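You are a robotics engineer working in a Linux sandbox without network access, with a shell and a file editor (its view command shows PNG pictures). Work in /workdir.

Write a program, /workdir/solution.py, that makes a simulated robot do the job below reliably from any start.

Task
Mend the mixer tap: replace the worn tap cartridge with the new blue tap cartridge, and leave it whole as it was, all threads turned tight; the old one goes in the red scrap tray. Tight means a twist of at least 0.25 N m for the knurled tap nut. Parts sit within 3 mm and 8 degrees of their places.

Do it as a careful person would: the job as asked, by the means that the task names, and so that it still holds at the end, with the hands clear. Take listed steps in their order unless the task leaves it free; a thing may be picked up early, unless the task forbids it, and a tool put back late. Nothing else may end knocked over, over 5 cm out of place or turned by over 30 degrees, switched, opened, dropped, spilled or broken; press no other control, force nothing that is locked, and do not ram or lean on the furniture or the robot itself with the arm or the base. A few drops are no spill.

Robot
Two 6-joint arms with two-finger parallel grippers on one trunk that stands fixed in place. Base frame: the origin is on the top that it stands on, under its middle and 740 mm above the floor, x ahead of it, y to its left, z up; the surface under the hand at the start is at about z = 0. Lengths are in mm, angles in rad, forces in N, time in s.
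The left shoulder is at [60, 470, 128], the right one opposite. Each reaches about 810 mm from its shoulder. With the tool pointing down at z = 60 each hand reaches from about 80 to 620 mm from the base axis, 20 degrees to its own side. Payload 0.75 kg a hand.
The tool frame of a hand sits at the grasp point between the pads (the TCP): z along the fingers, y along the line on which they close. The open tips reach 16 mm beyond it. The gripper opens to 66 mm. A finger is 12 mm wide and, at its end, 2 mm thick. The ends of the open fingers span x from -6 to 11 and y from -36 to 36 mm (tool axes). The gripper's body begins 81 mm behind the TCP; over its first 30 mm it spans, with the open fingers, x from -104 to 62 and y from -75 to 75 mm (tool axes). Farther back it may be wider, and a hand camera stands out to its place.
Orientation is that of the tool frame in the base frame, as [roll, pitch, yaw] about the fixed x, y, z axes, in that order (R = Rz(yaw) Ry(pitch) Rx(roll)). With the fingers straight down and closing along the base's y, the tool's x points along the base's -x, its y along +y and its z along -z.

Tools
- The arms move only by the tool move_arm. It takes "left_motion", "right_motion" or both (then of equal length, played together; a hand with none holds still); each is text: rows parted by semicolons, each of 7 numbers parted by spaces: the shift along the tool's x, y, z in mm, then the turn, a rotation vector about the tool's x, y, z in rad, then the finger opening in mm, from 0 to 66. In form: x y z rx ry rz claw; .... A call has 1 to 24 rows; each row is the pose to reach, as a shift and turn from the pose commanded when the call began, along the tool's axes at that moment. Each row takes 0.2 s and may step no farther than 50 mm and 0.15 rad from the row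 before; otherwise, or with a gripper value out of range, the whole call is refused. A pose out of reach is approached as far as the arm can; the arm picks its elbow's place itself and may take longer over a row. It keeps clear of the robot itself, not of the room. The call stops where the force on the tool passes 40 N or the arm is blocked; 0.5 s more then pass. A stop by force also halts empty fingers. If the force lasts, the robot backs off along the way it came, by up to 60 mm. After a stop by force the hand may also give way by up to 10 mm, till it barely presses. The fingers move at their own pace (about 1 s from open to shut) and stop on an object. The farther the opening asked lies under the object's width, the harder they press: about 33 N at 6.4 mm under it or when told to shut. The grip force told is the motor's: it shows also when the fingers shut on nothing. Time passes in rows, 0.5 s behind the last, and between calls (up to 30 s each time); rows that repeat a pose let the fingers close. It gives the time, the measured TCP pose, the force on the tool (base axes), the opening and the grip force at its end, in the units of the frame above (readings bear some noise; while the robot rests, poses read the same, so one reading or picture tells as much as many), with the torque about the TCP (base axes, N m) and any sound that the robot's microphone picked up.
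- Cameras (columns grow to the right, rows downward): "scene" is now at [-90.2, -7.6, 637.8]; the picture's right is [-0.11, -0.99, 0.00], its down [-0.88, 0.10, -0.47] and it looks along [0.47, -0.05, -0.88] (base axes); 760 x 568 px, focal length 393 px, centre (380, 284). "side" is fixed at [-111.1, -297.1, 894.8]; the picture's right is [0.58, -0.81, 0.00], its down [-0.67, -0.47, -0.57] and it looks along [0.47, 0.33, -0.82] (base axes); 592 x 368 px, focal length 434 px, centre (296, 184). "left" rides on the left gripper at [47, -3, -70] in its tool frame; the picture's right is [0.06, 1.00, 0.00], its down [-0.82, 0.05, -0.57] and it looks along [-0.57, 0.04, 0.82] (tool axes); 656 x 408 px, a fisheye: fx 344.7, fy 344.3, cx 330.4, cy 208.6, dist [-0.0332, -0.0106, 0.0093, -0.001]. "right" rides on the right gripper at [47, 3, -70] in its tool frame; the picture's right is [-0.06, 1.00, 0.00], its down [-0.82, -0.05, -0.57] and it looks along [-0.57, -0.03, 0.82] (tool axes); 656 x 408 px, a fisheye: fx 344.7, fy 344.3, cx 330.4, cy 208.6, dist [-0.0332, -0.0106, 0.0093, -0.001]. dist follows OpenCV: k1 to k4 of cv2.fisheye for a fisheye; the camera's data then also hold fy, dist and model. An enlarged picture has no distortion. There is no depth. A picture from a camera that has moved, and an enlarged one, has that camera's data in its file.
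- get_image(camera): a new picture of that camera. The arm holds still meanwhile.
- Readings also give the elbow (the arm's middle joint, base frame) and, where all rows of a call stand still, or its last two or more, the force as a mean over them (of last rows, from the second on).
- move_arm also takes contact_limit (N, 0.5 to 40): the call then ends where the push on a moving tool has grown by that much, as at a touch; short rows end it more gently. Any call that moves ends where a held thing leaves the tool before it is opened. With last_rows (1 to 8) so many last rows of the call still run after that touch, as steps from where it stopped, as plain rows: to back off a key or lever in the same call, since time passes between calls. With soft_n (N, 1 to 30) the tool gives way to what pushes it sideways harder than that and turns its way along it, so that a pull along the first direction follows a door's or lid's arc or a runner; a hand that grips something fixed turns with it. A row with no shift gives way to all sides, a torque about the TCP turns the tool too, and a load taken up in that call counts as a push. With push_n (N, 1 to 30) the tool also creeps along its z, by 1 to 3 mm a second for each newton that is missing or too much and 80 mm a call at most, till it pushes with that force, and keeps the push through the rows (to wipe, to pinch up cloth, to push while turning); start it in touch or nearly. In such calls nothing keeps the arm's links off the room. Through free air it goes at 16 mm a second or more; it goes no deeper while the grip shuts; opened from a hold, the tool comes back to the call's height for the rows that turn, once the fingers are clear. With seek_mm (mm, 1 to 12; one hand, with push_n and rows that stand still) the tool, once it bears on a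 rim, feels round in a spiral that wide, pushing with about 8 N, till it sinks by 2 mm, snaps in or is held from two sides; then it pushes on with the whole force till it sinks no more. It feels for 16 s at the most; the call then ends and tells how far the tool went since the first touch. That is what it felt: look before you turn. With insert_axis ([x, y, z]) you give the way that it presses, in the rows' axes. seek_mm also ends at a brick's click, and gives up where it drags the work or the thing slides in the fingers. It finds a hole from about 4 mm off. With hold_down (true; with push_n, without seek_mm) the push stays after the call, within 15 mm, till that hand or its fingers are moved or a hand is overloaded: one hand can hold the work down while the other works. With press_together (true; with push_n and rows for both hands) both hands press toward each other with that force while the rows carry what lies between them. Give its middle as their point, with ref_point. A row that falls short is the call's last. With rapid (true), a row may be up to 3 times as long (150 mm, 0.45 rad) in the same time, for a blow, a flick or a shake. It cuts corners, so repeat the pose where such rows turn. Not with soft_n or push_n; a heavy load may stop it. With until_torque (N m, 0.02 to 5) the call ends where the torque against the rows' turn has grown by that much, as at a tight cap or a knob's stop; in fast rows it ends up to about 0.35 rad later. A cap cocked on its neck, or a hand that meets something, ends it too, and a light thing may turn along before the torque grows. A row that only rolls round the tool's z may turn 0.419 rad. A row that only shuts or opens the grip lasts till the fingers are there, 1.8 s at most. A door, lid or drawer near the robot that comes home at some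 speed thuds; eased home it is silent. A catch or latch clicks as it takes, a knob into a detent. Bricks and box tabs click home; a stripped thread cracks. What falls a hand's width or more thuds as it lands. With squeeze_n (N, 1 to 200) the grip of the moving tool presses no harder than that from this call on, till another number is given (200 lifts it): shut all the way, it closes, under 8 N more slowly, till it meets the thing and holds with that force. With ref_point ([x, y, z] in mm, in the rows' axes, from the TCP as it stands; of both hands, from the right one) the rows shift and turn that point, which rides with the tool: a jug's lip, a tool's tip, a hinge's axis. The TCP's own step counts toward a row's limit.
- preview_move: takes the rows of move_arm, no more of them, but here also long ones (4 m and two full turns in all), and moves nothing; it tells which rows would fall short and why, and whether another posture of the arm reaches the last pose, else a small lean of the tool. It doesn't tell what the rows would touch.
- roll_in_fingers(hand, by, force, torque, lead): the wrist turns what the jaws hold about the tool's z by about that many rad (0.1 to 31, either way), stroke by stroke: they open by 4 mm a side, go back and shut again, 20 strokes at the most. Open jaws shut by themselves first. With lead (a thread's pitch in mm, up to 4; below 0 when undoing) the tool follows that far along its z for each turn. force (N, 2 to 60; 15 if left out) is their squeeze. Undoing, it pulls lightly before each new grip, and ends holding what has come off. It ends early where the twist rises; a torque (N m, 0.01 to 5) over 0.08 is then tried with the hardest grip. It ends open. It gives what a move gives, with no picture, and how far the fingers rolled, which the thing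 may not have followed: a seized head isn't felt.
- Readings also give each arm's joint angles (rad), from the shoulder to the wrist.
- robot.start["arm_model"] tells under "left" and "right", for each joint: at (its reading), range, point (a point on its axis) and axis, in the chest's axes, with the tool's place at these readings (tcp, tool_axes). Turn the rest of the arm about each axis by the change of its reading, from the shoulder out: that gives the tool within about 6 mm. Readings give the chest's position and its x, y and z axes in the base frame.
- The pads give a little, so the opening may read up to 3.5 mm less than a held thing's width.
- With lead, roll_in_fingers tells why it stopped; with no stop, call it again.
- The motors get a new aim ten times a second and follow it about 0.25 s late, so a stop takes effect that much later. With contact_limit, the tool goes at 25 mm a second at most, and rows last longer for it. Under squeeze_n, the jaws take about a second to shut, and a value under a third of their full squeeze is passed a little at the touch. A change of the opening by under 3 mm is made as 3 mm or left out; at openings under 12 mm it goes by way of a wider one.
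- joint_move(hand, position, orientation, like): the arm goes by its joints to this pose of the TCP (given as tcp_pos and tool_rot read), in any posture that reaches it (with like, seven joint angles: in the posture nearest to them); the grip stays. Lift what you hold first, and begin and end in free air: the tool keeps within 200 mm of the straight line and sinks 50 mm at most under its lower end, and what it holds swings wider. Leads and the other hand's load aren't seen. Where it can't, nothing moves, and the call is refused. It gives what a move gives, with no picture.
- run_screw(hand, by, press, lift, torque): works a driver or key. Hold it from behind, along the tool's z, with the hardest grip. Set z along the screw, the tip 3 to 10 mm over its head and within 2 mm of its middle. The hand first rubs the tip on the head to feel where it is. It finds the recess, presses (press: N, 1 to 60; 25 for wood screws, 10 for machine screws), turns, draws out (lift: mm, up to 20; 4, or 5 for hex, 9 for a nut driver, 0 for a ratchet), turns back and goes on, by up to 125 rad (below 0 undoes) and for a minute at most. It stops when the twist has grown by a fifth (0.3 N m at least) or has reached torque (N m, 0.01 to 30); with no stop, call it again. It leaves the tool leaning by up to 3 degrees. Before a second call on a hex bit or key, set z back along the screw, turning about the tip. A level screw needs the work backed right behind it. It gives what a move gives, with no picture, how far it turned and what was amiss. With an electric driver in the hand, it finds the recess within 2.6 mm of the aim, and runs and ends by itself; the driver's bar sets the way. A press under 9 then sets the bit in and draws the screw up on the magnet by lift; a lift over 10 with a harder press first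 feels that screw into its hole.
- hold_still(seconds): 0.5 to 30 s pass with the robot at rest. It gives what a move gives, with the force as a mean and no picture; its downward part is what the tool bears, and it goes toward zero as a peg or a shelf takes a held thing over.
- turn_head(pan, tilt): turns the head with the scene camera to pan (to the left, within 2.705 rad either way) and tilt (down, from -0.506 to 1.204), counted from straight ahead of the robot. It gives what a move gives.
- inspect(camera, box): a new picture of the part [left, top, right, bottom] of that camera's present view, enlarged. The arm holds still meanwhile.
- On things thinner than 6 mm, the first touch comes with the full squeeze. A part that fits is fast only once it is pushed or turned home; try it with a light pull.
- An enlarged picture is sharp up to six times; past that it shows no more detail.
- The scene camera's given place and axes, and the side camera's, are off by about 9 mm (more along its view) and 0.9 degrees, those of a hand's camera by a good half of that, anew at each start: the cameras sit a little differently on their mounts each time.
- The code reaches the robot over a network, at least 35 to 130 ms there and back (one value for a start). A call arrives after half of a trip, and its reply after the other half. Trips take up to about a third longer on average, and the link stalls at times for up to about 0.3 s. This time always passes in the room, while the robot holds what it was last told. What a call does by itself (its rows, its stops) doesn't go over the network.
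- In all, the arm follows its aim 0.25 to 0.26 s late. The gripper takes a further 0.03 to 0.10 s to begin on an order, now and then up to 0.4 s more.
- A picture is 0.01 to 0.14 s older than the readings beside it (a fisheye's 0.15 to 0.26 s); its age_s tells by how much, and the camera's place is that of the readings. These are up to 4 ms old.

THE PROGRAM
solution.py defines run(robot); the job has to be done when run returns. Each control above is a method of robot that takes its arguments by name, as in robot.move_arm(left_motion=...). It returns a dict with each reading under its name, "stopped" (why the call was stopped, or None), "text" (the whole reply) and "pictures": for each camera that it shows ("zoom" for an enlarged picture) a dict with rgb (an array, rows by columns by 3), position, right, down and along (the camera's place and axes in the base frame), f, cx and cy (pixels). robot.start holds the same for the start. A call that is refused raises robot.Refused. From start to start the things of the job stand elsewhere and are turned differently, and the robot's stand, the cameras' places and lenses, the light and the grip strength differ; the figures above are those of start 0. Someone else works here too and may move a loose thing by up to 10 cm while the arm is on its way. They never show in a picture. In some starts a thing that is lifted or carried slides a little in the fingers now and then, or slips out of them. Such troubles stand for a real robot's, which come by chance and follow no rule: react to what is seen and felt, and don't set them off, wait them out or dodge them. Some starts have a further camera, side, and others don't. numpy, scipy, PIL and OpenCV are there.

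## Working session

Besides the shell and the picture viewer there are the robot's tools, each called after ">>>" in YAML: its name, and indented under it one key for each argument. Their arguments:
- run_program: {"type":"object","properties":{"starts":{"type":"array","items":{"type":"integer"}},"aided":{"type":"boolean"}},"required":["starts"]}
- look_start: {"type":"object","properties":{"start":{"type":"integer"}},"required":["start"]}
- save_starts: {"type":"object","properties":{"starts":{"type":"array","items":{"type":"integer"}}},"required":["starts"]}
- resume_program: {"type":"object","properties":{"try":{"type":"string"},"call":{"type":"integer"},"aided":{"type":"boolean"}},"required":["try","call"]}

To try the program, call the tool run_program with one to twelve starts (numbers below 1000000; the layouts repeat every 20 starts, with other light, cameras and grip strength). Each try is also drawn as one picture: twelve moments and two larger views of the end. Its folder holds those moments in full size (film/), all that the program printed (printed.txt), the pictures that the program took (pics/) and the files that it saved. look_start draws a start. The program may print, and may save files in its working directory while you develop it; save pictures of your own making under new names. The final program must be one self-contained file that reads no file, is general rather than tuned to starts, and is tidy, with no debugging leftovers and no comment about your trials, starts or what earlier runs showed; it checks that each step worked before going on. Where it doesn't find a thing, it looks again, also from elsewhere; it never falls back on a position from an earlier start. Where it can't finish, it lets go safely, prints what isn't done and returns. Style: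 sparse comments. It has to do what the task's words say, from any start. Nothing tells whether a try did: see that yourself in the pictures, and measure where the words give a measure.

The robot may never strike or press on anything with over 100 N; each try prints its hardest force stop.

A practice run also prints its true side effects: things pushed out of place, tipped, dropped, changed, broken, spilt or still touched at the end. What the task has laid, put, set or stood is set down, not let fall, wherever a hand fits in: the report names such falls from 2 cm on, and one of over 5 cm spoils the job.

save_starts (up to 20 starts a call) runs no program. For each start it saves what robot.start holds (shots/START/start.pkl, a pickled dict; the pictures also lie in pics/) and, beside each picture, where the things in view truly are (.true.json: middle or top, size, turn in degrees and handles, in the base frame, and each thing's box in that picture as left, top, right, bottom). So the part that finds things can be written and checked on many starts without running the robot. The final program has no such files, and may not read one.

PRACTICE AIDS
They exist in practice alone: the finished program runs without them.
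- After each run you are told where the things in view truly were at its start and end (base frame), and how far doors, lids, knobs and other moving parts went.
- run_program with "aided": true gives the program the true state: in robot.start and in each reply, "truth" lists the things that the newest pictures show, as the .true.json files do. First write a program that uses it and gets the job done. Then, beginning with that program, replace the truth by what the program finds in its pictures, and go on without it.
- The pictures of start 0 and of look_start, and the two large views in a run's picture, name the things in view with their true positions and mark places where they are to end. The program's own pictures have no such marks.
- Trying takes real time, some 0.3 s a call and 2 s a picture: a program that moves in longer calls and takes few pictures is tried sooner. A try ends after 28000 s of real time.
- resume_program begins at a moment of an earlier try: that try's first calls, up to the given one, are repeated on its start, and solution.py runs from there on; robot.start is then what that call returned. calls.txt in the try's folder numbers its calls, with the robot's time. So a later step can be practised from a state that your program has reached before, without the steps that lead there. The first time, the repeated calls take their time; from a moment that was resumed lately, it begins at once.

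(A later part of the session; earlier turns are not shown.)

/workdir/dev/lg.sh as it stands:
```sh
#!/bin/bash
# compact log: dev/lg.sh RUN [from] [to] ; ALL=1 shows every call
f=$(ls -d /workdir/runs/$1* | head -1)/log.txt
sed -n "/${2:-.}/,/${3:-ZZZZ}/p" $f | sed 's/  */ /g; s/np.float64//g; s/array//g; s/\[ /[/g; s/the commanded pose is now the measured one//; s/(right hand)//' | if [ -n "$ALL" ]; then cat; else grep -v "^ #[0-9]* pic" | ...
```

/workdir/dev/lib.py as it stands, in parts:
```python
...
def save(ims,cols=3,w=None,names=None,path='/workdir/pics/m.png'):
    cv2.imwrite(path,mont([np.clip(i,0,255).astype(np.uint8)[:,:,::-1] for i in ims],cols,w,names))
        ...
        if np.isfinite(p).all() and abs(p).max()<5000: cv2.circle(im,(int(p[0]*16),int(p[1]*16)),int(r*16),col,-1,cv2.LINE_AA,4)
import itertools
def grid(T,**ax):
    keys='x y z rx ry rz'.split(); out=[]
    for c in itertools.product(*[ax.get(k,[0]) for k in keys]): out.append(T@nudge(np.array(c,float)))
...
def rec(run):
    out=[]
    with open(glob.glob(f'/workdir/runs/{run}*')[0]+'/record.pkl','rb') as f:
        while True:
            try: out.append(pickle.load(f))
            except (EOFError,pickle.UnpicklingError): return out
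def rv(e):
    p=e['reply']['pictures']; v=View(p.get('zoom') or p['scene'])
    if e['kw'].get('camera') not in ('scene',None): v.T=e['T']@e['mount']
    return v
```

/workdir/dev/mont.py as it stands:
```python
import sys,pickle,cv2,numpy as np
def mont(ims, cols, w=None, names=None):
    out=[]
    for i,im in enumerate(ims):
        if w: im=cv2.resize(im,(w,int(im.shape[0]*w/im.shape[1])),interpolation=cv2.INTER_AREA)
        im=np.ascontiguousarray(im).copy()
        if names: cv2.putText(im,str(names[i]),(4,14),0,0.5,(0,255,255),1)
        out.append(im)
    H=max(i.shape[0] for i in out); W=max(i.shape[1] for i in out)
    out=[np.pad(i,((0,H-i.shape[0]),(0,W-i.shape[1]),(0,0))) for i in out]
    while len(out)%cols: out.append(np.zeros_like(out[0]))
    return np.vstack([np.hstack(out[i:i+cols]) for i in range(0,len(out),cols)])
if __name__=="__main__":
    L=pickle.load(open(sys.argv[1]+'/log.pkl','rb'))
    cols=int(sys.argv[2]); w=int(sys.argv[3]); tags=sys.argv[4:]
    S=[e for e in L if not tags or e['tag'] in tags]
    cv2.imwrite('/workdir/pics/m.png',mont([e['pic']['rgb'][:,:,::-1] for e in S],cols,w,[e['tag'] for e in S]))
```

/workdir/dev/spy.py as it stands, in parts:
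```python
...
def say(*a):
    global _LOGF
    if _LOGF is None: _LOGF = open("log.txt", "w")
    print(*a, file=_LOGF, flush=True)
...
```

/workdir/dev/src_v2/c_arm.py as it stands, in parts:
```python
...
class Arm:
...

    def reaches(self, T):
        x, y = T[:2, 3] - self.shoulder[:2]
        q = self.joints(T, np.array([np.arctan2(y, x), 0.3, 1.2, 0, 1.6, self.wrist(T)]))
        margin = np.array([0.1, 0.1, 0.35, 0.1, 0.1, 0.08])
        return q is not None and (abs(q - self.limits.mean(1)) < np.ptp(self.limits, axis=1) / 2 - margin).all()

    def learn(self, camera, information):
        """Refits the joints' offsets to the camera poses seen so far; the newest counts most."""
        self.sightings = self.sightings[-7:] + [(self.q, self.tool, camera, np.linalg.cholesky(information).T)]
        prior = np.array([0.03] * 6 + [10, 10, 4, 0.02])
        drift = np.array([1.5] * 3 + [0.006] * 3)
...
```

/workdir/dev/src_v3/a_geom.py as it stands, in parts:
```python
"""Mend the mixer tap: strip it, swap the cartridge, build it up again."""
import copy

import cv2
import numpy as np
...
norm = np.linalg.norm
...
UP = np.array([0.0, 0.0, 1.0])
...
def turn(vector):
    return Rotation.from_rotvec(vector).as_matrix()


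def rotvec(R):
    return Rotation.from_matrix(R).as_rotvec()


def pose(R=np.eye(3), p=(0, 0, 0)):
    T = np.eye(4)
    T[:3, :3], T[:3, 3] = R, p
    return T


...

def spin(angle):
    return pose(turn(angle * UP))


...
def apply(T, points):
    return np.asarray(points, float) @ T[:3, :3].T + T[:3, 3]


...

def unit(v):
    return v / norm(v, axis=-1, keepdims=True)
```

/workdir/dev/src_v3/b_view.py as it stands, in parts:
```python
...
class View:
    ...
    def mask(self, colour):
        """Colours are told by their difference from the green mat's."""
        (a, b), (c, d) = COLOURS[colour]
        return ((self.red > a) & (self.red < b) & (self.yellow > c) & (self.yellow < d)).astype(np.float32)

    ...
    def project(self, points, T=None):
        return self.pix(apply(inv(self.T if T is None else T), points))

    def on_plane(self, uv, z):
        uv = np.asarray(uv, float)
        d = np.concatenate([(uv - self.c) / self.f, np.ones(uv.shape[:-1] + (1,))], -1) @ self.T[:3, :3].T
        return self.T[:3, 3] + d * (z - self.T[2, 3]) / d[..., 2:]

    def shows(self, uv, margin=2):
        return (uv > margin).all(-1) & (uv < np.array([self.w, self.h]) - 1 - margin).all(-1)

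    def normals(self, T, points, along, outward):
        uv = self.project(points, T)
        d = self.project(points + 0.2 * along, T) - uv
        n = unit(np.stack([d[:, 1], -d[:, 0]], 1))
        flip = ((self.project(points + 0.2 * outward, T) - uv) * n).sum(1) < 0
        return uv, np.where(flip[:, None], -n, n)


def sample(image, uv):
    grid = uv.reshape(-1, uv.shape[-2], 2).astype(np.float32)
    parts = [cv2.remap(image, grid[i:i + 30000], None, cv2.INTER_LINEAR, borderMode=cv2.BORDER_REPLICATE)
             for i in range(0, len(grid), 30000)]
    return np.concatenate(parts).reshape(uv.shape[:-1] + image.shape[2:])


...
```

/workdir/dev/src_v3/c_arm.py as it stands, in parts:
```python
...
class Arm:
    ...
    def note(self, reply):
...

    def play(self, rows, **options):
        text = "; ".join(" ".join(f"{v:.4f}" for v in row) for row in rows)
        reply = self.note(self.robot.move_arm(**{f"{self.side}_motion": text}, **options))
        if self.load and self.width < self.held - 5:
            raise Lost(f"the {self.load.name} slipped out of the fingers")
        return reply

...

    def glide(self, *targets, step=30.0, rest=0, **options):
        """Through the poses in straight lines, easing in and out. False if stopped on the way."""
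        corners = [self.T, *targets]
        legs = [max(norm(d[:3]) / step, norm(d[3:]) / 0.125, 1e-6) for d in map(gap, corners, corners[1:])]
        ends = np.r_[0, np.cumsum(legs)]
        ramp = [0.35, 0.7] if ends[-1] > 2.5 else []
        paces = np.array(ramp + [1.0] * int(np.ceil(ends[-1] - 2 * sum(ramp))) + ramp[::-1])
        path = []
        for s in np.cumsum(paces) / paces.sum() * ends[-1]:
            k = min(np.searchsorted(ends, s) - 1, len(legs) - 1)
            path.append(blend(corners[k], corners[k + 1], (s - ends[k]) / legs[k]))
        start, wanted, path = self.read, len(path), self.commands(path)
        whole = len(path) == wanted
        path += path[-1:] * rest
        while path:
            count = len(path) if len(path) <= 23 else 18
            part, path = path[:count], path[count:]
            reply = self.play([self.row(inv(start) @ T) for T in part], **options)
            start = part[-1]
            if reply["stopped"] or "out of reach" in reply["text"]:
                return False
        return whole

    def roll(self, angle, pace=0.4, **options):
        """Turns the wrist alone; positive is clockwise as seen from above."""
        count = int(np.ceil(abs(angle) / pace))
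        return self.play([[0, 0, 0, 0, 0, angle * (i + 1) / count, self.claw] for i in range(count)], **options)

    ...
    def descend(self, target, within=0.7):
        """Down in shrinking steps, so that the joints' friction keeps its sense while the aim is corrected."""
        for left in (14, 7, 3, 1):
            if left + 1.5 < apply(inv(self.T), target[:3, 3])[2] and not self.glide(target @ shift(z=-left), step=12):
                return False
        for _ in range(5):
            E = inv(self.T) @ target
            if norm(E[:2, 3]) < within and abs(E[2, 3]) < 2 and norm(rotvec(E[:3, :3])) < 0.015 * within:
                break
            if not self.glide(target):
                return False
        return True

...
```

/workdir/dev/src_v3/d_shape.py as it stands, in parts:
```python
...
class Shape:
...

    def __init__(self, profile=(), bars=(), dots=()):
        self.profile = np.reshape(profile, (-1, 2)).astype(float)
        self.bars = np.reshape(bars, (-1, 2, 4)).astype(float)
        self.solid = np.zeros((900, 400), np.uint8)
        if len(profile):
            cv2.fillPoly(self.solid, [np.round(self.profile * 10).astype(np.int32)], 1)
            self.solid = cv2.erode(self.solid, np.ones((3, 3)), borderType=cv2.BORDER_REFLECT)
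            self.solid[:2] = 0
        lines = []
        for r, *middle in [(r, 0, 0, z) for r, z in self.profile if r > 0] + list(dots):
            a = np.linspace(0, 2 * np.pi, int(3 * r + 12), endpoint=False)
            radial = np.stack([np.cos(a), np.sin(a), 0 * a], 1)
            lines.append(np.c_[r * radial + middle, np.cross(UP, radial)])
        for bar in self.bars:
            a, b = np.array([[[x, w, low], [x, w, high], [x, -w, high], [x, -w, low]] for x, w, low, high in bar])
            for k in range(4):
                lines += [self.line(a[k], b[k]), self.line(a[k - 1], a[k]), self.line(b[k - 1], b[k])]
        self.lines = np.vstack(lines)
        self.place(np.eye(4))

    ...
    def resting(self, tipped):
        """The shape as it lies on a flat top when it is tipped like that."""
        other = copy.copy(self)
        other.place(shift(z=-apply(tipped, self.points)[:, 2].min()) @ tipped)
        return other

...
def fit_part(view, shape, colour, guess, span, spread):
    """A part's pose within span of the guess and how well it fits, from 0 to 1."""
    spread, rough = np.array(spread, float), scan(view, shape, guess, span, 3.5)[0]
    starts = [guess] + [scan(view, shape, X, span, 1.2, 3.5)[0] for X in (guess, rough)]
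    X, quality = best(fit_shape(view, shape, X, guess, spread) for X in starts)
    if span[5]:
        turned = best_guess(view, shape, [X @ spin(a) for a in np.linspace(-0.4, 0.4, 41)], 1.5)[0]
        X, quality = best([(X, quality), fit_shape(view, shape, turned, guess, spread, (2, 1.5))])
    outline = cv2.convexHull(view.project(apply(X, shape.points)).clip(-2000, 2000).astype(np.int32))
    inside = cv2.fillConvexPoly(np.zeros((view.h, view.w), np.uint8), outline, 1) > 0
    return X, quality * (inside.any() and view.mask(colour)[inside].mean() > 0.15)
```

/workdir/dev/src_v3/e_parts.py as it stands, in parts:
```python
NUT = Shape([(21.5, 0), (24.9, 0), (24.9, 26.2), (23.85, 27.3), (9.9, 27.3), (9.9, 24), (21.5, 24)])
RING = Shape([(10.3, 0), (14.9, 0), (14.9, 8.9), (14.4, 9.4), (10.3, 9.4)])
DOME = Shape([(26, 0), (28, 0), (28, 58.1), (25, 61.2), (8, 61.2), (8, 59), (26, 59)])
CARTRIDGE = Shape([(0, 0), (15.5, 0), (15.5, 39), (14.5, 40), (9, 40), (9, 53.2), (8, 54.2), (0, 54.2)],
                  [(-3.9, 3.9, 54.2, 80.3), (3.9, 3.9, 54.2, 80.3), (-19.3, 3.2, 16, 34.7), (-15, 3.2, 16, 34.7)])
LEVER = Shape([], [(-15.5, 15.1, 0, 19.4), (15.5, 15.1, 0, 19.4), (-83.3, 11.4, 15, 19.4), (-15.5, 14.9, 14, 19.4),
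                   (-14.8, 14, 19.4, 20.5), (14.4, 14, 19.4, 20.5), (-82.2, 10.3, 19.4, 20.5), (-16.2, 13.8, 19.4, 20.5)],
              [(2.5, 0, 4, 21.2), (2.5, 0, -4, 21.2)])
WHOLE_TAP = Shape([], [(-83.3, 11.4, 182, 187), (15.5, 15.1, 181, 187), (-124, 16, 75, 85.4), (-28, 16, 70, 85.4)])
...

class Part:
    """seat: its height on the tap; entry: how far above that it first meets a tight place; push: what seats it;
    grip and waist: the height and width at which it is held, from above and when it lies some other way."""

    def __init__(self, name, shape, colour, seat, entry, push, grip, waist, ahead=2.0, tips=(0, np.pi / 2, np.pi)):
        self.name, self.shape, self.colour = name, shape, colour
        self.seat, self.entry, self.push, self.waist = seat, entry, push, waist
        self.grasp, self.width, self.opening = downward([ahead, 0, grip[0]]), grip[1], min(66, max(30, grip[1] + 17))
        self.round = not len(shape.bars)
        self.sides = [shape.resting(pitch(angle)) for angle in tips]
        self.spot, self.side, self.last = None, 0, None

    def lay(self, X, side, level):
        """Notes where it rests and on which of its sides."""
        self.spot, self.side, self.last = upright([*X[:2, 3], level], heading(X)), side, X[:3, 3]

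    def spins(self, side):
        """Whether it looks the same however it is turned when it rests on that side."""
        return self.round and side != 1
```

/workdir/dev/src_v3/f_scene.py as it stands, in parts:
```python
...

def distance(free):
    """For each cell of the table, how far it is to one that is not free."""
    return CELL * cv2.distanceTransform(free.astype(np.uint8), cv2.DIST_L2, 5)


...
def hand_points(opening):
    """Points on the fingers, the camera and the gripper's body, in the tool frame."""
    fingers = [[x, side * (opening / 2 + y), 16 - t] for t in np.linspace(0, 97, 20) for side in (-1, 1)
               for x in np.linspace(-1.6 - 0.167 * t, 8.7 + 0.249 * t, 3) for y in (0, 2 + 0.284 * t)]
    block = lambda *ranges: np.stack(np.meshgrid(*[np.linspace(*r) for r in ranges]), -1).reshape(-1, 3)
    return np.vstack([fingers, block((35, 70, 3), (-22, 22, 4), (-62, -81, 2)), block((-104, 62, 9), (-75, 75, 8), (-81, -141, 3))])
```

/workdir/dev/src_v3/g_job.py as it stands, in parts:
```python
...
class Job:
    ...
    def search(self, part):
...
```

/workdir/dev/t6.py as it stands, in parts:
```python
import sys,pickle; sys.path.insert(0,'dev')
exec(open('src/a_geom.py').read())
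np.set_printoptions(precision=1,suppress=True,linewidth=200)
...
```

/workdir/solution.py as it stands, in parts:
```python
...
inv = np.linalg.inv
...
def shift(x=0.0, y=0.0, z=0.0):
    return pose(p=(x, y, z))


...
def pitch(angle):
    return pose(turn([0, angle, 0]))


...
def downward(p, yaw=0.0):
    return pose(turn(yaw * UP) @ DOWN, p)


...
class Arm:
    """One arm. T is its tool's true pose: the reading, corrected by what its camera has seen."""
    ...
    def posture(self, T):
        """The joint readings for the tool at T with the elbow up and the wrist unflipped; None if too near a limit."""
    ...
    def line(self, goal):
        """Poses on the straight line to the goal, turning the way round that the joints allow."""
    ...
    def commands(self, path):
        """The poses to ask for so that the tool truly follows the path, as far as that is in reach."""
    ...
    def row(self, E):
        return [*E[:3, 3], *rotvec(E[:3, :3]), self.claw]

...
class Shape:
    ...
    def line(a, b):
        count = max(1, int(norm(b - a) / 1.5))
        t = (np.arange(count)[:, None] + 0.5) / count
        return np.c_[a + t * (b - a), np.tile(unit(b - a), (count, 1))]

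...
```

View /workdir/pics/m.png

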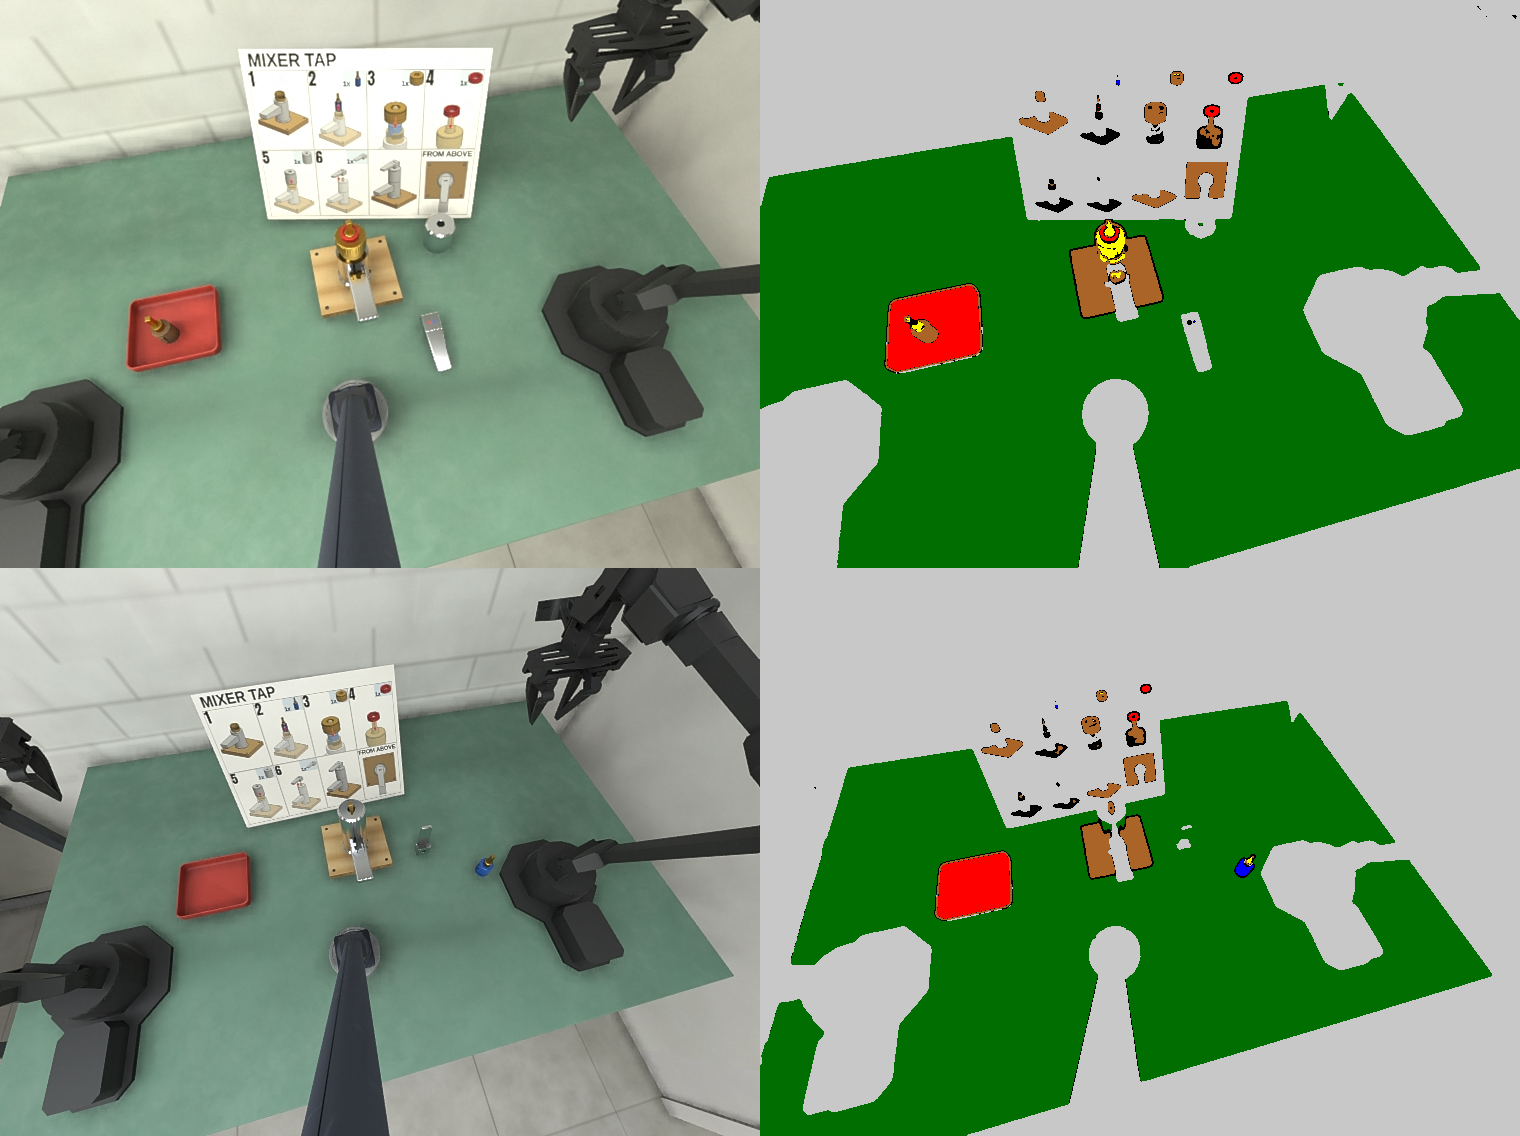

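```bash
cd /workdir && ALL=1 W=200 dev/lg.sh 016_start4 "TAKE OFF lever" | grep -E "pic|on table|in hand|down|spot|grasp" | cut -c1-150 | sed -n '5,45p'; cat > dev/v1.py <<'E'
exec(open('/workdir/dev/lib.py').read())
R=rec('016_start4')
es=[e for e in R[1:] if e['name']=='inspect' and e['n']>40][:14]
print([e['n'] for e in es])
es=[es[i] for i in (0,1,3,4,6,8,9,10,11,12,13)]
save([rv(e).rgb for e in es],4,480,[str(e['n']) for e in es])
E
python dev/v1.py
```

```text
 #36 pic {'camera': 'scene'}
 spot [236. -212. 0.] 0 88.0 102.00083481566209
 #44 pic {'camera': 'scene'}
 #45 pic {'camera': 'scene', 'box': [383, 214, 466, 275]}
 grasp right [1.5 0.0 24.4 | -0.0 0.0 180.0] [31, 48, np.int64(2)]
 #47 pic {'camera': 'right', 'box': [110, 0, 550, 240]}
 on table lever [277.2 -243.1 3.1 | -0.1 -0.4 14.4] 0.69 TRUE c=310 -235 10 foot=0 yaw=16 tilt=180
 #52 pic {'camera': 'right', 'box': [110, 0, 550, 240]}
 on table lever [277.9 -243.5 0.8 | -0.4 -1.3 14.4] 0.78 TRUE c=310 -235 10 foot=0 yaw=16 tilt=180
 #58 pic {'camera': 'right', 'box': [110, 0, 550, 240]}
 on table lever [278.2 -243.8 -0.1 | -0.8 -1.2 14.0] 0.71 TRUE c=310 -235 10 foot=0 yaw=16 tilt=180
 #66 pic {'camera': 'right', 'box': [110, 0, 550, 240]}
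 in hand lever [-1.3 -0.0 16.6 | 0.2 -0.2 179.4] 0.62 at [30.3 -201.0 49.2 | 0.9 1.3 -165.6] TRUE c=60 -193 39 foot=28 yaw=15 tilt=180
 #67 pic {'camera': 'scene'}
 spot [192. -224. 0.] 0 59.474956942284315 125.33178166455045
 #69 pic {'camera': 'right', 'box': [110, 0, 550, 240]}
 in hand lever [-1.2 0.1 16.3 | 0.2 -0.4 179.3] 0.7 at [-52.9 -179.5 49.7 | 1.2 0.9 179.9] TRUE c=-21 -179 39 foot=28 yaw=1 tilt=179
 down [191.5 -222.8 -0.4 | -0.2 -0.1 -1.4] TRUE c=225 -224 10 foot=0 yaw=0 tilt=180
 grasp right [8.4 0.0 21.5 | -41.1 -0.0 0.0] [31, 48, np.int64(1)]
 #81 pic {'camera': 'right', 'box': [110, 0, 550, 240]}
 on table lever [191.3 -219.1 1.4 | 2.5 -0.0 -1.6] 0.58 TRUE c=225 -224 10 foot=0 yaw=0 tilt=180
 #85 pic {'camera': 'right', 'box': [110, 0, 550, 240]}
 on table lever [189.2 -219.5 -0.2 | 2.1 -0.7 -2.6] 0.54 TRUE c=225 -224 10 foot=0 yaw=0 tilt=180
 #90 pic {'camera': 'right', 'box': [110, 0, 550, 240]}
 on table lever [189.8 -220.0 -0.4 | 2.3 -0.8 -2.3] 0.5 TRUE c=225 -224 10 foot=0 yaw=0 tilt=180
 #93 pic {'camera': 'right', 'box': [110, 0, 550, 240]}
 in hand lever [3.7 -0.1 16.8 | -40.3 -0.1 -0.1] 0.59 at [-57.0 -179.9 48.7 | -3.5 0.9 178.2] TRUE c=-26 -182 38 foot=27 yaw=0 tilt=180
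 #94 pic {'camera': 'scene'}
 spot [196. -204. 0.] 0 69.08859424033031 102.13002416236725
 #97 pic {'camera': 'right', 'box': [110, 0, 550, 240]}
 in hand lever [2.3 0.2 18.4 | -40.1 0.0 0.8] 0.54 at [-50.3 -159.7 47.7 | 57.3 -0.4 3.3] TRUE c=-47 -155 86 foot=34 yaw=1 tilt=86
 down [195.3 -202.0 -2.1 | -0.3 -0.4 -1.1] TRUE c=201 -199 51 foot=0 yaw=1 tilt=87
 grasp right [-7.6 -0.0 22.1 | 39.9 0.0 0.0] [31, 48, np.int64(0)]
 #108 pic {'camera': 'right', 'box': [110, 0, 550, 240]}
 on table lever [198.3 -194.4 8.3 | 4.1 -0.9 -0.3] 0.61 TRUE c=204 -199 51 foot=0 yaw=1 tilt=90
 #112 pic {'camera': 'right', 'box': [110, 0, 550, 240]}
 on table lever [198.2 -194.1 8.1 | 6.3 -1.0 -0.8] 0.52 TRUE c=204 -199 51 foot=0 yaw=1 tilt=90
 #117 pic {'camera': 'right', 'box': [110, 0, 550, 240]}
 on table lever [199.8 -194.2 7.7 | 4.7 -1.1 -5.3] 0.26 TRUE c=204 -199 51 foot=0 yaw=1 tilt=90
 #123 pic {'camera': 'scene'}
 #124 pic {'camera': 'scene', 'box': [380, 243, 468, 309]}
[45, 47, 52, 58, 66, 69, 81, 85, 90, 93, 97, 108, 112, 117]
```

View /workdir/pics/m.png

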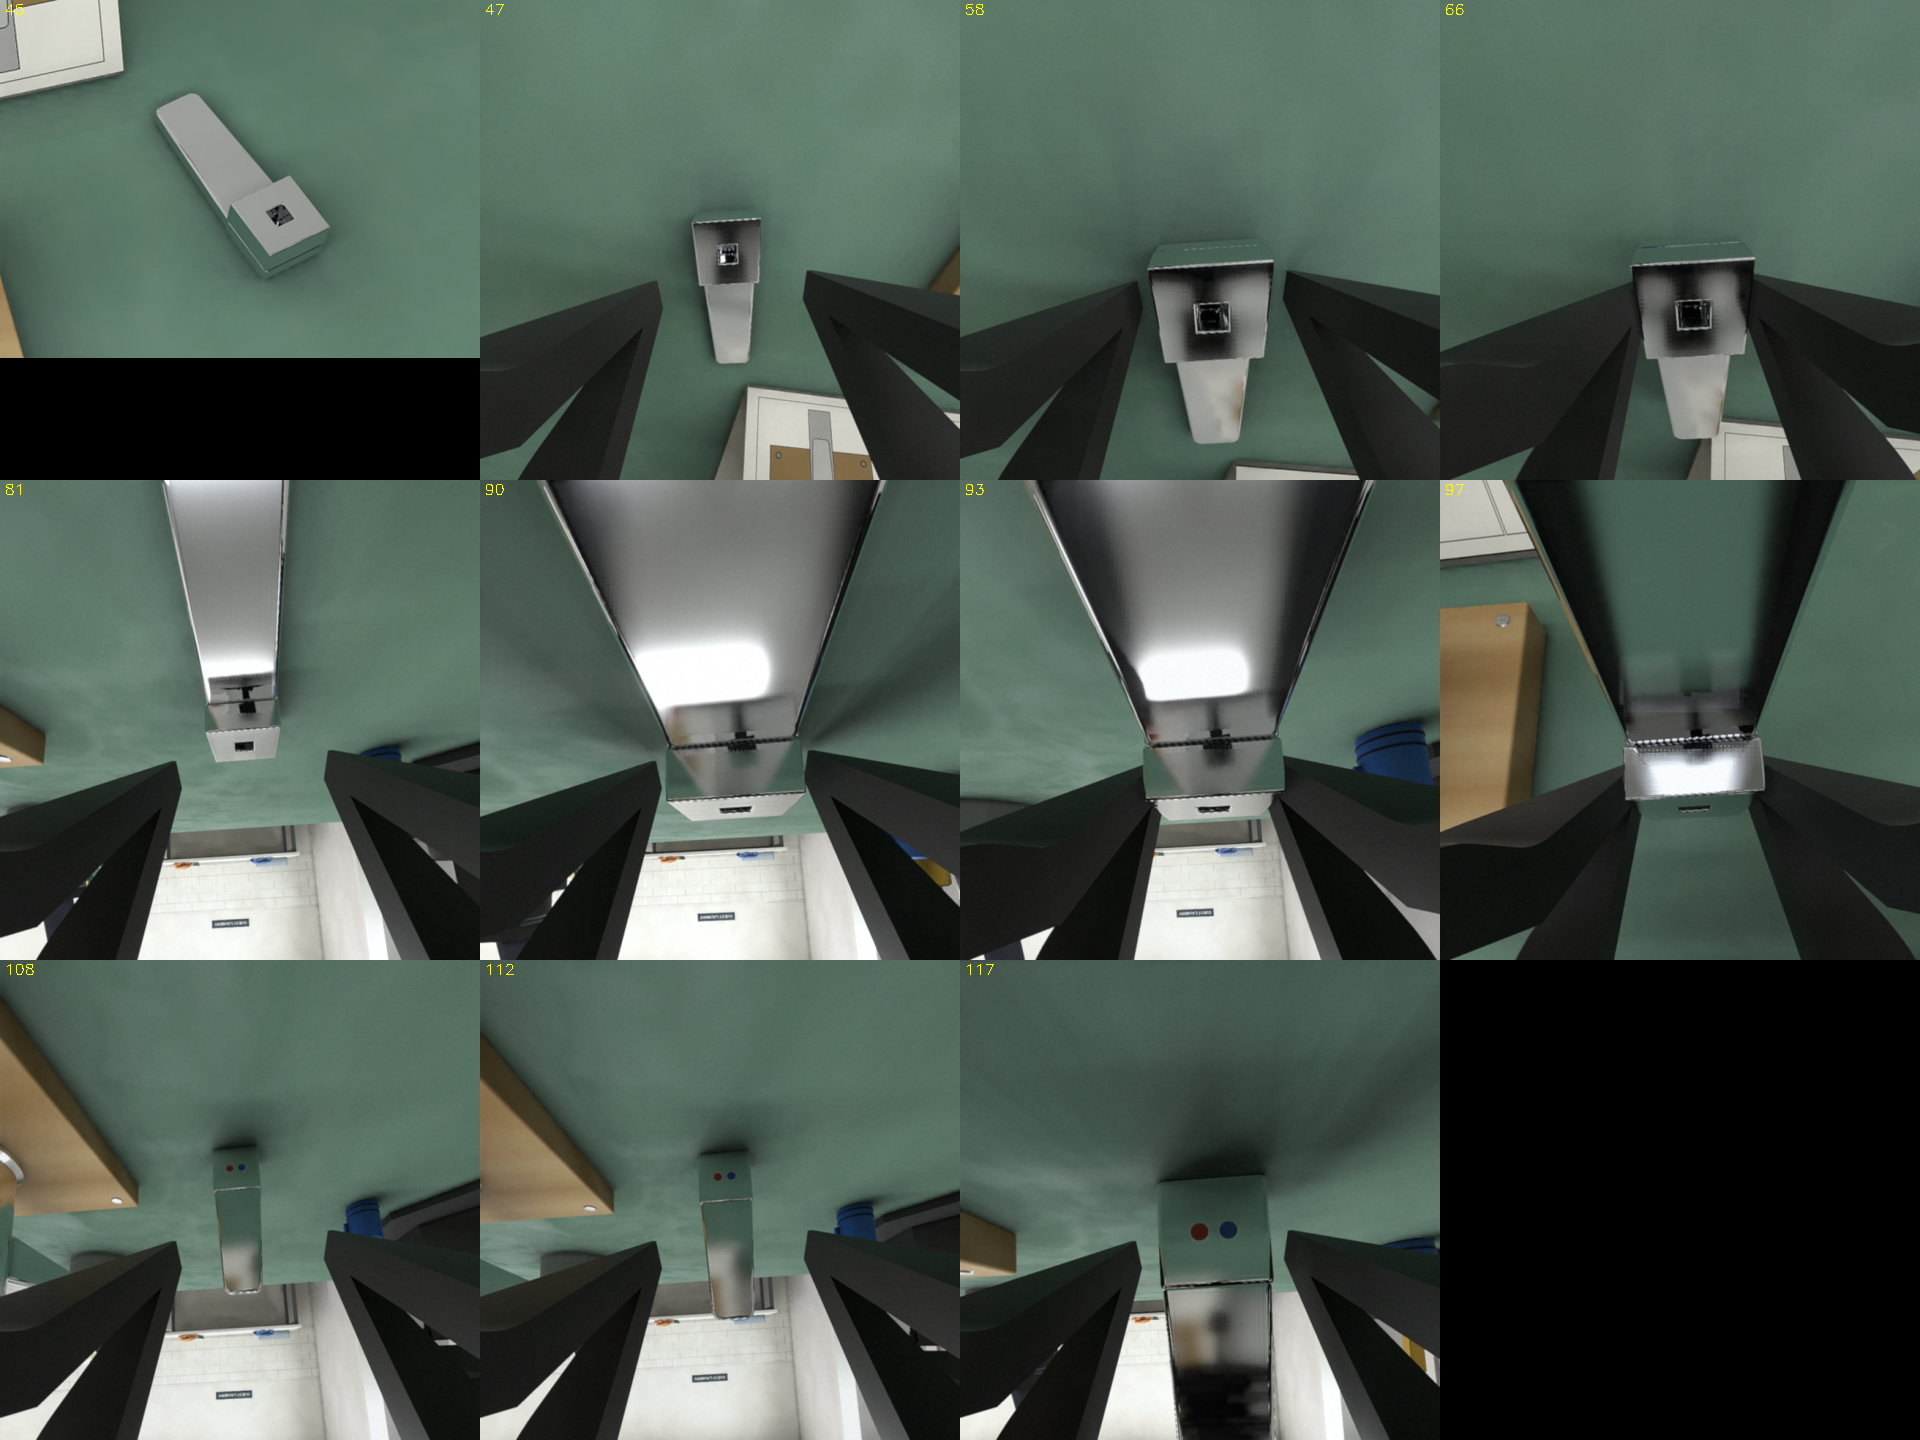

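```bash
cd /workdir && cat src/[a-y]_*.py dev/spy.py > solution.py && cat >> solution.py <<'E'
def run(robot):
    a = Arm(robot, "right")
    print(a.limits.T, a.shoulder)
    def pv(T):
        try: path = a.line(T @ shift(z=-80))
        except Trouble: return None
        rows = [a.row(inv(a.read) @ P) for P in a.commands(path[1:] + [T])]
        return robot.preview_move(right_motion="; ".join(" ".join(f"{v:.4f}" for v in r) for r in rows[-24:]))
    r = pv(downward([61, -297, 20])); print({k: (v if k != "pictures" else 0) for k, v in r.items()})
    r = pv(downward([200, -250, 20])); print(r["text"])
    for p in ([61, -297, 20], [61, -270, 20], [140, -330, 20], [200, -400, 20], [-20, -300, 20], [60, -80, 20]):
        out = []
        for lean in (0, 0.3, -0.3):
            for yaw in range(0, 360, 45):
                T = downward(p, np.radians(yaw)) @ pitch(lean)
                r = pv(T) if a.posture(T) is not None else None
                out.append("-" if r is None else "x" if "short" in r["text"] and "body" in r["text"] else "o")
            out.append(" ")
        print(p, "".join(out))
E
```

```text
(no output)
```

>>> run_program:
  starts: [5]
  aided: true

```text
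start 5: the program ran to its end; ended at 6 s after 128 calls; force stops 0; side effects: none; picture: runs/017_start5/film.png
truly, at the start (base frame, mm): blue tap cartridge middle [127.0, -115.0, 40.0], turned 137.0 degrees; chrome dome middle [250.0, -150.0, 131.0], turned -90.0 degrees; mixer lever middle [215.0, -150.0, 178.0], turned -90.0 degrees; red scrap tray top [220.0, 180.0, 4.0], turned -90.0 degrees; mixer tap leaflet middle [474.0, -280.0, 133.0], turned -100.0 degrees; red scrap tray middle [220.0, 180.0, 13.0], turned -90.0 degrees
truly, at the end (base frame, mm): blue tap cartridge middle [127.0, -115.0, 40.0], turned 137.0 degrees; chrome dome middle [250.0, -150.0, 131.0], turned -90.0 degrees; mixer lever middle [215.0, -150.0, 178.0], turned -90.0 degrees; red scrap tray top [220.0, 180.0, 4.0], turned -90.0 degrees; mixer tap leaflet middle [474.0, -280.0, 133.0], turned -100.0 degrees; red scrap tray middle [220.0, 180.0, 13.0], turned -90.0 degrees
[[-3.05 -1.82  0.03 -3.05 -1.83 -3.05]
 [ 3.05  1.22  3.11  3.05  2.2   3.05]] [  60.1 -470.1  128. ]
{'stopped': None, 'text': 'every row is in reach', 'every row is in reach': '', 'truth': [{'name': 'blue tap cartridge', 'centre': [127.0, -115.0, 40.0], 'size': [31.0, 35.0, 80.0], 'yaw': 137.0, 'tilt': 0, 'foot_top_z': [0.0, 80.0]}, {'name': 'chrome dome', 'centre': [250.0, -150.0, 131.0], 'size': [55.0, 55.0, 61.0], 'yaw': -90.0, 'tilt': 0, 'foot_top_z': [100.0, 161.0]}, {'name': 'mixer lever', 'centre': [215.0, -150.0, 178.0], 'size': [32.0, 101.0, 21.0], 'yaw': -90.0, 'tilt': 0, 'foot_top_z': [167.0, 188.0]}, {'name': 'red scrap tray', 'top': [220.0, 180.0, 4.0], 'size': [144.0, 124.0], 'yaw': -90.0}, {'name': 'mixer tap leaflet', 'centre': [474.0, -280.0, 133.0], 'size': [420.0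, 193.0, 265.0], 'yaw': -100.0, 'tilt': 0, 'foot_top_z': [0.0, 265.0]}, {'name': 'red scrap tray', 'centre': [220.0, 180.0, 13.0], 'size': [150.0, 130.0, 25.0], 'yaw': -90.0, 'tilt': 0, 'foot_top_z': [0.0, 25.0]}], 'pictures': 0}
every row is in reach
[61, -297, 20] oooooo-o ooooxo-x xx-xoo-o 
[61, -270, 20] oooooo-o oooooo-o oooooo-o 
[140, -330, 20] xooxxoox xooxx--x x--xxoox 
[200, -400, 20] ooxxooxx ooxx--xx --xxooxx 
[-20, -300, 20] oooooooo xoooooox oooxxooo 
[60, -80, 20] oxoxoo-o oxxxxo-o xxoooo-x
```

```bash
cd /workdir && cat > dev/mv.py <<'E'
exec(open('/workdir/dev/lib.py').read())
for run in sys.argv[1:]:
    R=rec(run); last={}
    print(run)
    for e in R[1:]:
        r=e['reply']
        for t in r.get('truth') or []:
            if 'centre' not in t: continue
            c=np.array(t['centre']); n=t['name']
            if n in last and norm(c-last[n][0])>15 and t['foot_top_z'][0]<2 and last[n][2]<2: print('  ',n,last[n][0],'at',last[n][1],'->',c,'at',e['n'],t['yaw'])
            last[n]=(c,e['n'],t['foot_top_z'][0])
E
python dev/mv.py 016_start3 016_start5 016_start0 016_start2 016_start6 015_start7 014_start1;  ALL=1 W=170 dev/lg.sh 016_start3 "PUT ON dome" | head -8;  ALL=1 W=170 dev/lg.sh 016_start5 "PUT ON nut" | head -8
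```

```text
016_start3
   chrome dome [ 202. -211.   31.] at 376 -> [ 261. -221.   31.] at 377 -90.0
   chrome dome [ 261. -221.   31.] at 377 -> [ 292. -226.   31.] at 378 -88.0
016_start5
   knurled tap nut [ 142. -274.   14.] at 372 -> [  86. -290.   14.] at 373 -76.0
   knurled tap nut [  86. -290.   14.] at 373 -> [  61. -297.   14.] at 374 -76.0
016_start0
016_start2
016_start6
015_start7
014_start1
PUT ON dome
 grasp right [0.0 0.0 0.0 | 0.0 0.0 0.0] [54.5, 66, 0]
 #375 t=456.4 r 11 [43.67 -168.16 90.61 -0. 0. -0.01 66. ] p=[199.7, -201.4, 121.8] w=65.9 g=0.0 F=[2.4, 5.5, 0.9] T=[-0.17, 0.02, -0.04] 
 #376 pic {'camera': 'right', 'box': [110, 0, 550, 240]}
 on table dome [208.4 -219.5 0.1 | 0.1 -0.1 -0.9] 0.84 TRUE c=209 -218 31 foot=0 yaw=0 tilt=0
 #377 t=457.7 r 2 [0.65 -3.01 23.99 0.01 0. -0. 66. ] p=[200.4, -203.0, 103.2] w=65.9 g=0.0 F=[-0.1, 1.0, 2.0] T=[-0.16, 0.04, 0.01] 
 #378 t=458.8 r 2 [0.94 -0.85 12.46 0.02 0.01 -0. 66. ] p=[200.6, -203.8, 89.9] w=65.9 g=0.1 F=[0.1, -1.1, 1.0] T=[0.05, 0.02, -0.01] 
 #379 t=459.6 r 1 [0.76 0.53 3.27 0. 0. -0. 66. ] p=[200.4, -203.2, 87.2] w=65.9 g=0.0 F=[1.3, 1.3, 1.7] T=[-0.2, 0.01, 0.03] 
PUT ON nut
 grasp right [0.0 0.0 0.0 | 0.0 0.0 0.0] [48, 65, 0]
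 #370 t=466.1 r 12 [88.63 -140.56 133.17 0.02 -0.01 0. 65. ] p=[139.1, -274.6, 86.0] w=66.1 g=0.0 F=[-1.2, -0.2, 3.1] T=[-0.13, 0.12, -0.03] 
 #371 t=466.8 r 1 [0.79 -5.15 3.83 0.01 0.01 0. 65. ] p=[138.3, -280.1, 81.3] w=66.1 g=0.0 F=[1.2, 3.1, 1.5] T=[-0.2, 0.05, 0.02] 
 #372 pic {'camera': 'right', 'box': [110, 0, 550, 240]}
 on table nut [152.9 -271.4 -0.3 | -0.3 0.3 0.3] 0.8 TRUE c=149 -265 14 foot=0 yaw=17 tilt=0
 #373 t=468.1 r 2 [1.91 0.39 19.47 0. -0.01 0. 65. ] p=[136.1, -279.2, 63.9] w=66.1 g=0.0 F=[1.2, 0.6, 1.9] T=[-0.1, 0.11, -0.01] 
 #374 t=468.9 r 1 [-0.12 -0.38 8.95 0.01 -0. 0. 65. ] p=[136.0, -279.4, 54.6] w=66.1 g=0.0 F=[0.2, 1.0, 3.2] T=[-0.15, 0.07, 0.0] 
```

```bash
cd /workdir && python - <<'E'
import re
def sub(path, old, new, count=1):
    s = open(path).read()
    assert s.count(old) >= 1, (path, old)
    open(path, "w").write(s.replace(old, new, count))

sub("src/a_geom.py", '''def spin(angle):''', '''def bank(angle):
    return pose(turn([angle, 0, 0]))


def spin(angle):''')
sub("src/a_geom.py", '''def unit(v):
    return v / norm(v, axis=-1, keepdims=True)
''', '''def unit(v):
    return v / norm(v, axis=-1, keepdims=True)


def block(*ranges):
    return np.stack(np.meshgrid(*[np.linspace(*r) for r in ranges]), -1).reshape(-1, len(ranges))
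''')
sub("src/b_view.py", '''    def normals(self''', '''    def covered(self, points):
        """The pixels within the points' outline."""
        outline = cv2.convexHull(self.project(points).clip(-4000, 4000).astype(np.int32))
        return cv2.fillConvexPoly(np.zeros((self.h, self.w), np.uint8), outline, 1) > 0

    def normals(self''')
sub("src/d_shape.py", '''    outline = cv2.convexHull(view.project(apply(X, shape.points)).clip(-2000, 2000).astype(np.int32))
    inside = cv2.fillConvexPoly(np.zeros((view.h, view.w), np.uint8), outline, 1) > 0
''', '''    inside = view.covered(apply(X, shape.points))
''')
sub("src/d_shape.py", '''bars=(), dots=()):''', '''bars=(), dots=(), marks=()):''')
sub("src/d_shape.py", '''        lines = []
''', '''        lines = [self.line(a, b) for a, b in zip(marks, np.roll(marks, 1, 0))]
''')
sub("src/e_parts.py", '''[(2.5, 0, 4, 21.2), (2.5, 0, -4, 21.2)])''', '''[(2.5, 0, 4, 21.2), (2.5, 0, -4, 21.2)], 4.4 * np.array([(1, 1, 0), (1, -1, 0), (-1, -1, 0), (-1, 1, 0)]))''')
s = open("src/e_parts.py").read()
s = s[:s.index("class Part:")] + '''class Part:
    """seat: its height on the tap; entry: how far above that it first meets a tight place; push: what seats it;
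    grip and waist: the height at which it is held when upright, and when tipped;
    sides: the ways in which it can rest, each with the width that it is held by and the side to turn it onto next."""

    def __init__(self, name, shape, colour, seat, entry, push, grip, waist, sides, ahead=2.0):
        self.name, self.shape, self.colour = name, shape, colour
        self.seat, self.entry, self.push, self.waist = seat, entry, push, waist
        self.sides = [shape.resting(tipped) for tipped, _, _ in sides]
        _, self.widths, self.after = zip(*sides)
        self.grasp, self.opening = downward([ahead, 0, grip]), gape(self.widths[0])
        self.round = not len(shape.bars)
        self.spot, self.side, self.last = None, 0, None

    def lay(self, X, side):
        self.spot, self.side, self.last = X, side, X[:3, 3]

    def spins(self, side):
        """Whether it looks the same however it is turned when it rests on that side."""
        return self.round and side != 1

    def grasps(self, spot, side):
        """The ways to hold it as it rests: cost, its spot, the tool's pose on that, and the side to put it down on."""
        frame = self.sides[side].frame
        onward = frame[:3, :3] @ self.sides[self.after[side]].frame[2, :3]
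        for X in [spot @ spin(a * np.pi / 6) for a in range(12)] if self.spins(side) else [spot]:
            if side:
                above = downward(apply(frame, self.waist * UP), np.arctan2(onward[1], onward[0]))
                for lean, yaw in itertools.product((0, 0.3, -0.3, 0.55, -0.55, 0.72, 0.8), (0, np.pi)):
                    grasp = above @ pitch(lean) @ spin(yaw) @ shift(-3.5, 0, -9)
                    yield (8 - 10 * lean, X, grasp, self.after[side]) if lean > 0.7 else (20 + 10 * abs(lean), X, grasp, side)
                continue
            quarters = (0,) if self.round else (0, 2) if self.shape is LEVER else (0, 1, -1, 2)
            for lean, quarter in itertools.product((0, 0.3, -0.3, 0.55, -0.55, 0.75, -0.75), quarters):
                cost = 10 * abs(lean) + abs(quarter) + 3 * bool(lean or quarter)
                yield cost, X, frame @ spin(quarter * np.pi / 2) @ self.grasp @ pitch(lean), 0


def gape(width):
    return min(66, max(30, width + 17))


def parts():
    """The tap's parts from the bottom up, and the new cartridge."""
    erect, lying, over = np.eye(4), pitch(np.pi / 2), pitch(np.pi)
    worn, new = (Part(name, CARTRIDGE, colour, 100, 28, 12, 72, 26, [(erect, 7, 0), (lying, 32, 0)], 2.5)
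                 for name, colour in (("worn cartridge", "wood"), ("blue cartridge", "blue")))
    nut = Part("nut", NUT, "warm", 117, 13, 6, 20, 14, [(erect, 48, 0), (lying, 48, 0), (over, 48, 1)], 0.5)
    ring = Part("ring", RING, "red", 144, 10.5, 4, 17, 5, [(erect, 28, 0), (lying, 28, 0)])
    dome = Part("dome", DOME, "grey", 100, 44, 5, 48, 33, [(erect, 54.5, 0), (lying, 54.5, 0), (over, 54.5, 1)])
    flanks = [(bank(side * np.pi / 2) @ spin(side * 0.054), 20, 1) for side in (-1, 1)]
    lever = Part("lever", LEVER, "grey", 167, 13.5, 18, 17, 10, [(pitch(-0.2), 31, 0), (lying, 31, 0), (over, 31, 1)] + flanks)
    return worn, nut, ring, dome, lever, new


'''
open("src/e_parts.py", "w").write(s)
sub("src/a_geom.py", "import copy\n", "import copy\nimport itertools\n")
sub("src/f_scene.py", '''    block = lambda *ranges: np.stack(np.meshgrid(*[np.linspace(*r) for r in ranges]), -1).reshape(-1, 3)
''', '')
sub("src/f_scene.py", '''def distance(free):''', '''def changes(view, before):
    """Where the view differs from an earlier one, leaving out where the mat has come free."""
    pixels = np.stack(np.meshgrid(np.arange(view.w), np.arange(view.h)), -1)
    uv = before.project(view.on_plane(pixels, 0))
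    mat, was_mat = view.mask("mat") > 0, sample(before.mask("mat"), uv) > 0.5
    d = cv2.GaussianBlur(view.log - sample(before.log, uv), (0, 0), 1)
    return (abs(d - np.median(d[mat & was_mat], 0)).max(-1) > 0.13) & before.shows(uv) & (was_mat | ~mat)


def distance(free):''')

sub("src/c_arm.py", '''            if norm(E[:2, 3]) < within and abs(E[2, 3]) < 2 and norm(rotvec(E[:3, :3])) < 0.015 * within:
                break
            if not self.glide(target):''', '''            if norm(E[:2, 3]) < within and -3 < E[2, 3] < 2 and norm(rotvec(E[:3, :3])) < 0.015 * within:
                break
            if not self.glide(target @ shift(z=max(0, -E[2, 3]) if E[2, 3] > -3 else 0)):''')
sub("src/c_arm.py", '''    def play(self, rows, **options):
        text = "; ".join(" ".join(f"{v:.4f}" for v in row) for row in rows)
        reply = self.note(self.robot.move_arm(**{f"{self.side}_motion": text}, **options))
''', '''    def motion(self, rows):
        return {f"{self.side}_motion": "; ".join(" ".join(f"{v:.4f}" for v in row) for row in rows)}

    def play(self, rows, **options):
        reply = self.note(self.robot.move_arm(**self.motion(rows), **options))
''')
sub("src/c_arm.py", '''    def glide(self, *targets''', '''    def reaches(self, T):
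        """Whether the tool gets there, with a margin, without meeting the robot's own body."""
        inward = pose(p=12 * unit((self.shoulder - T[:3, 3]) * [1, 1, 0]) - 8 * UP)
        path = self.commands([shift(z=120) @ P for P in self.line(T)[1:]] + [inward @ T])
        path = path[::-1 - len(path) // 20][::-1]
        reply = self.robot.preview_move(**self.motion([self.row(inv(self.read) @ P) for P in path]))
        say("   preview", len(path), reply["text"][:300]) if "every row" not in reply["text"] else 0
        return not re.search(rf"row {len(path)}\\b[^;]*body", reply["text"])

    def glide(self, *targets''')
sub("src/a_geom.py", "import itertools\n", "import itertools\nimport re\n")
E
grep -h "out of reach" runs/016_start5/log.txt | head -2 | cut -c150-900
```

```text
nd out of reach, approached as far as the arm can: row 1 (row 1: the arm would meet the robot's body; short by 4.0 mm and 0.0 rad)
hand out of reach, approached as far as the arm can: row 1 (row 1: the arm would meet the robot's body; short by 8.0 mm and 0.0 rad)
```

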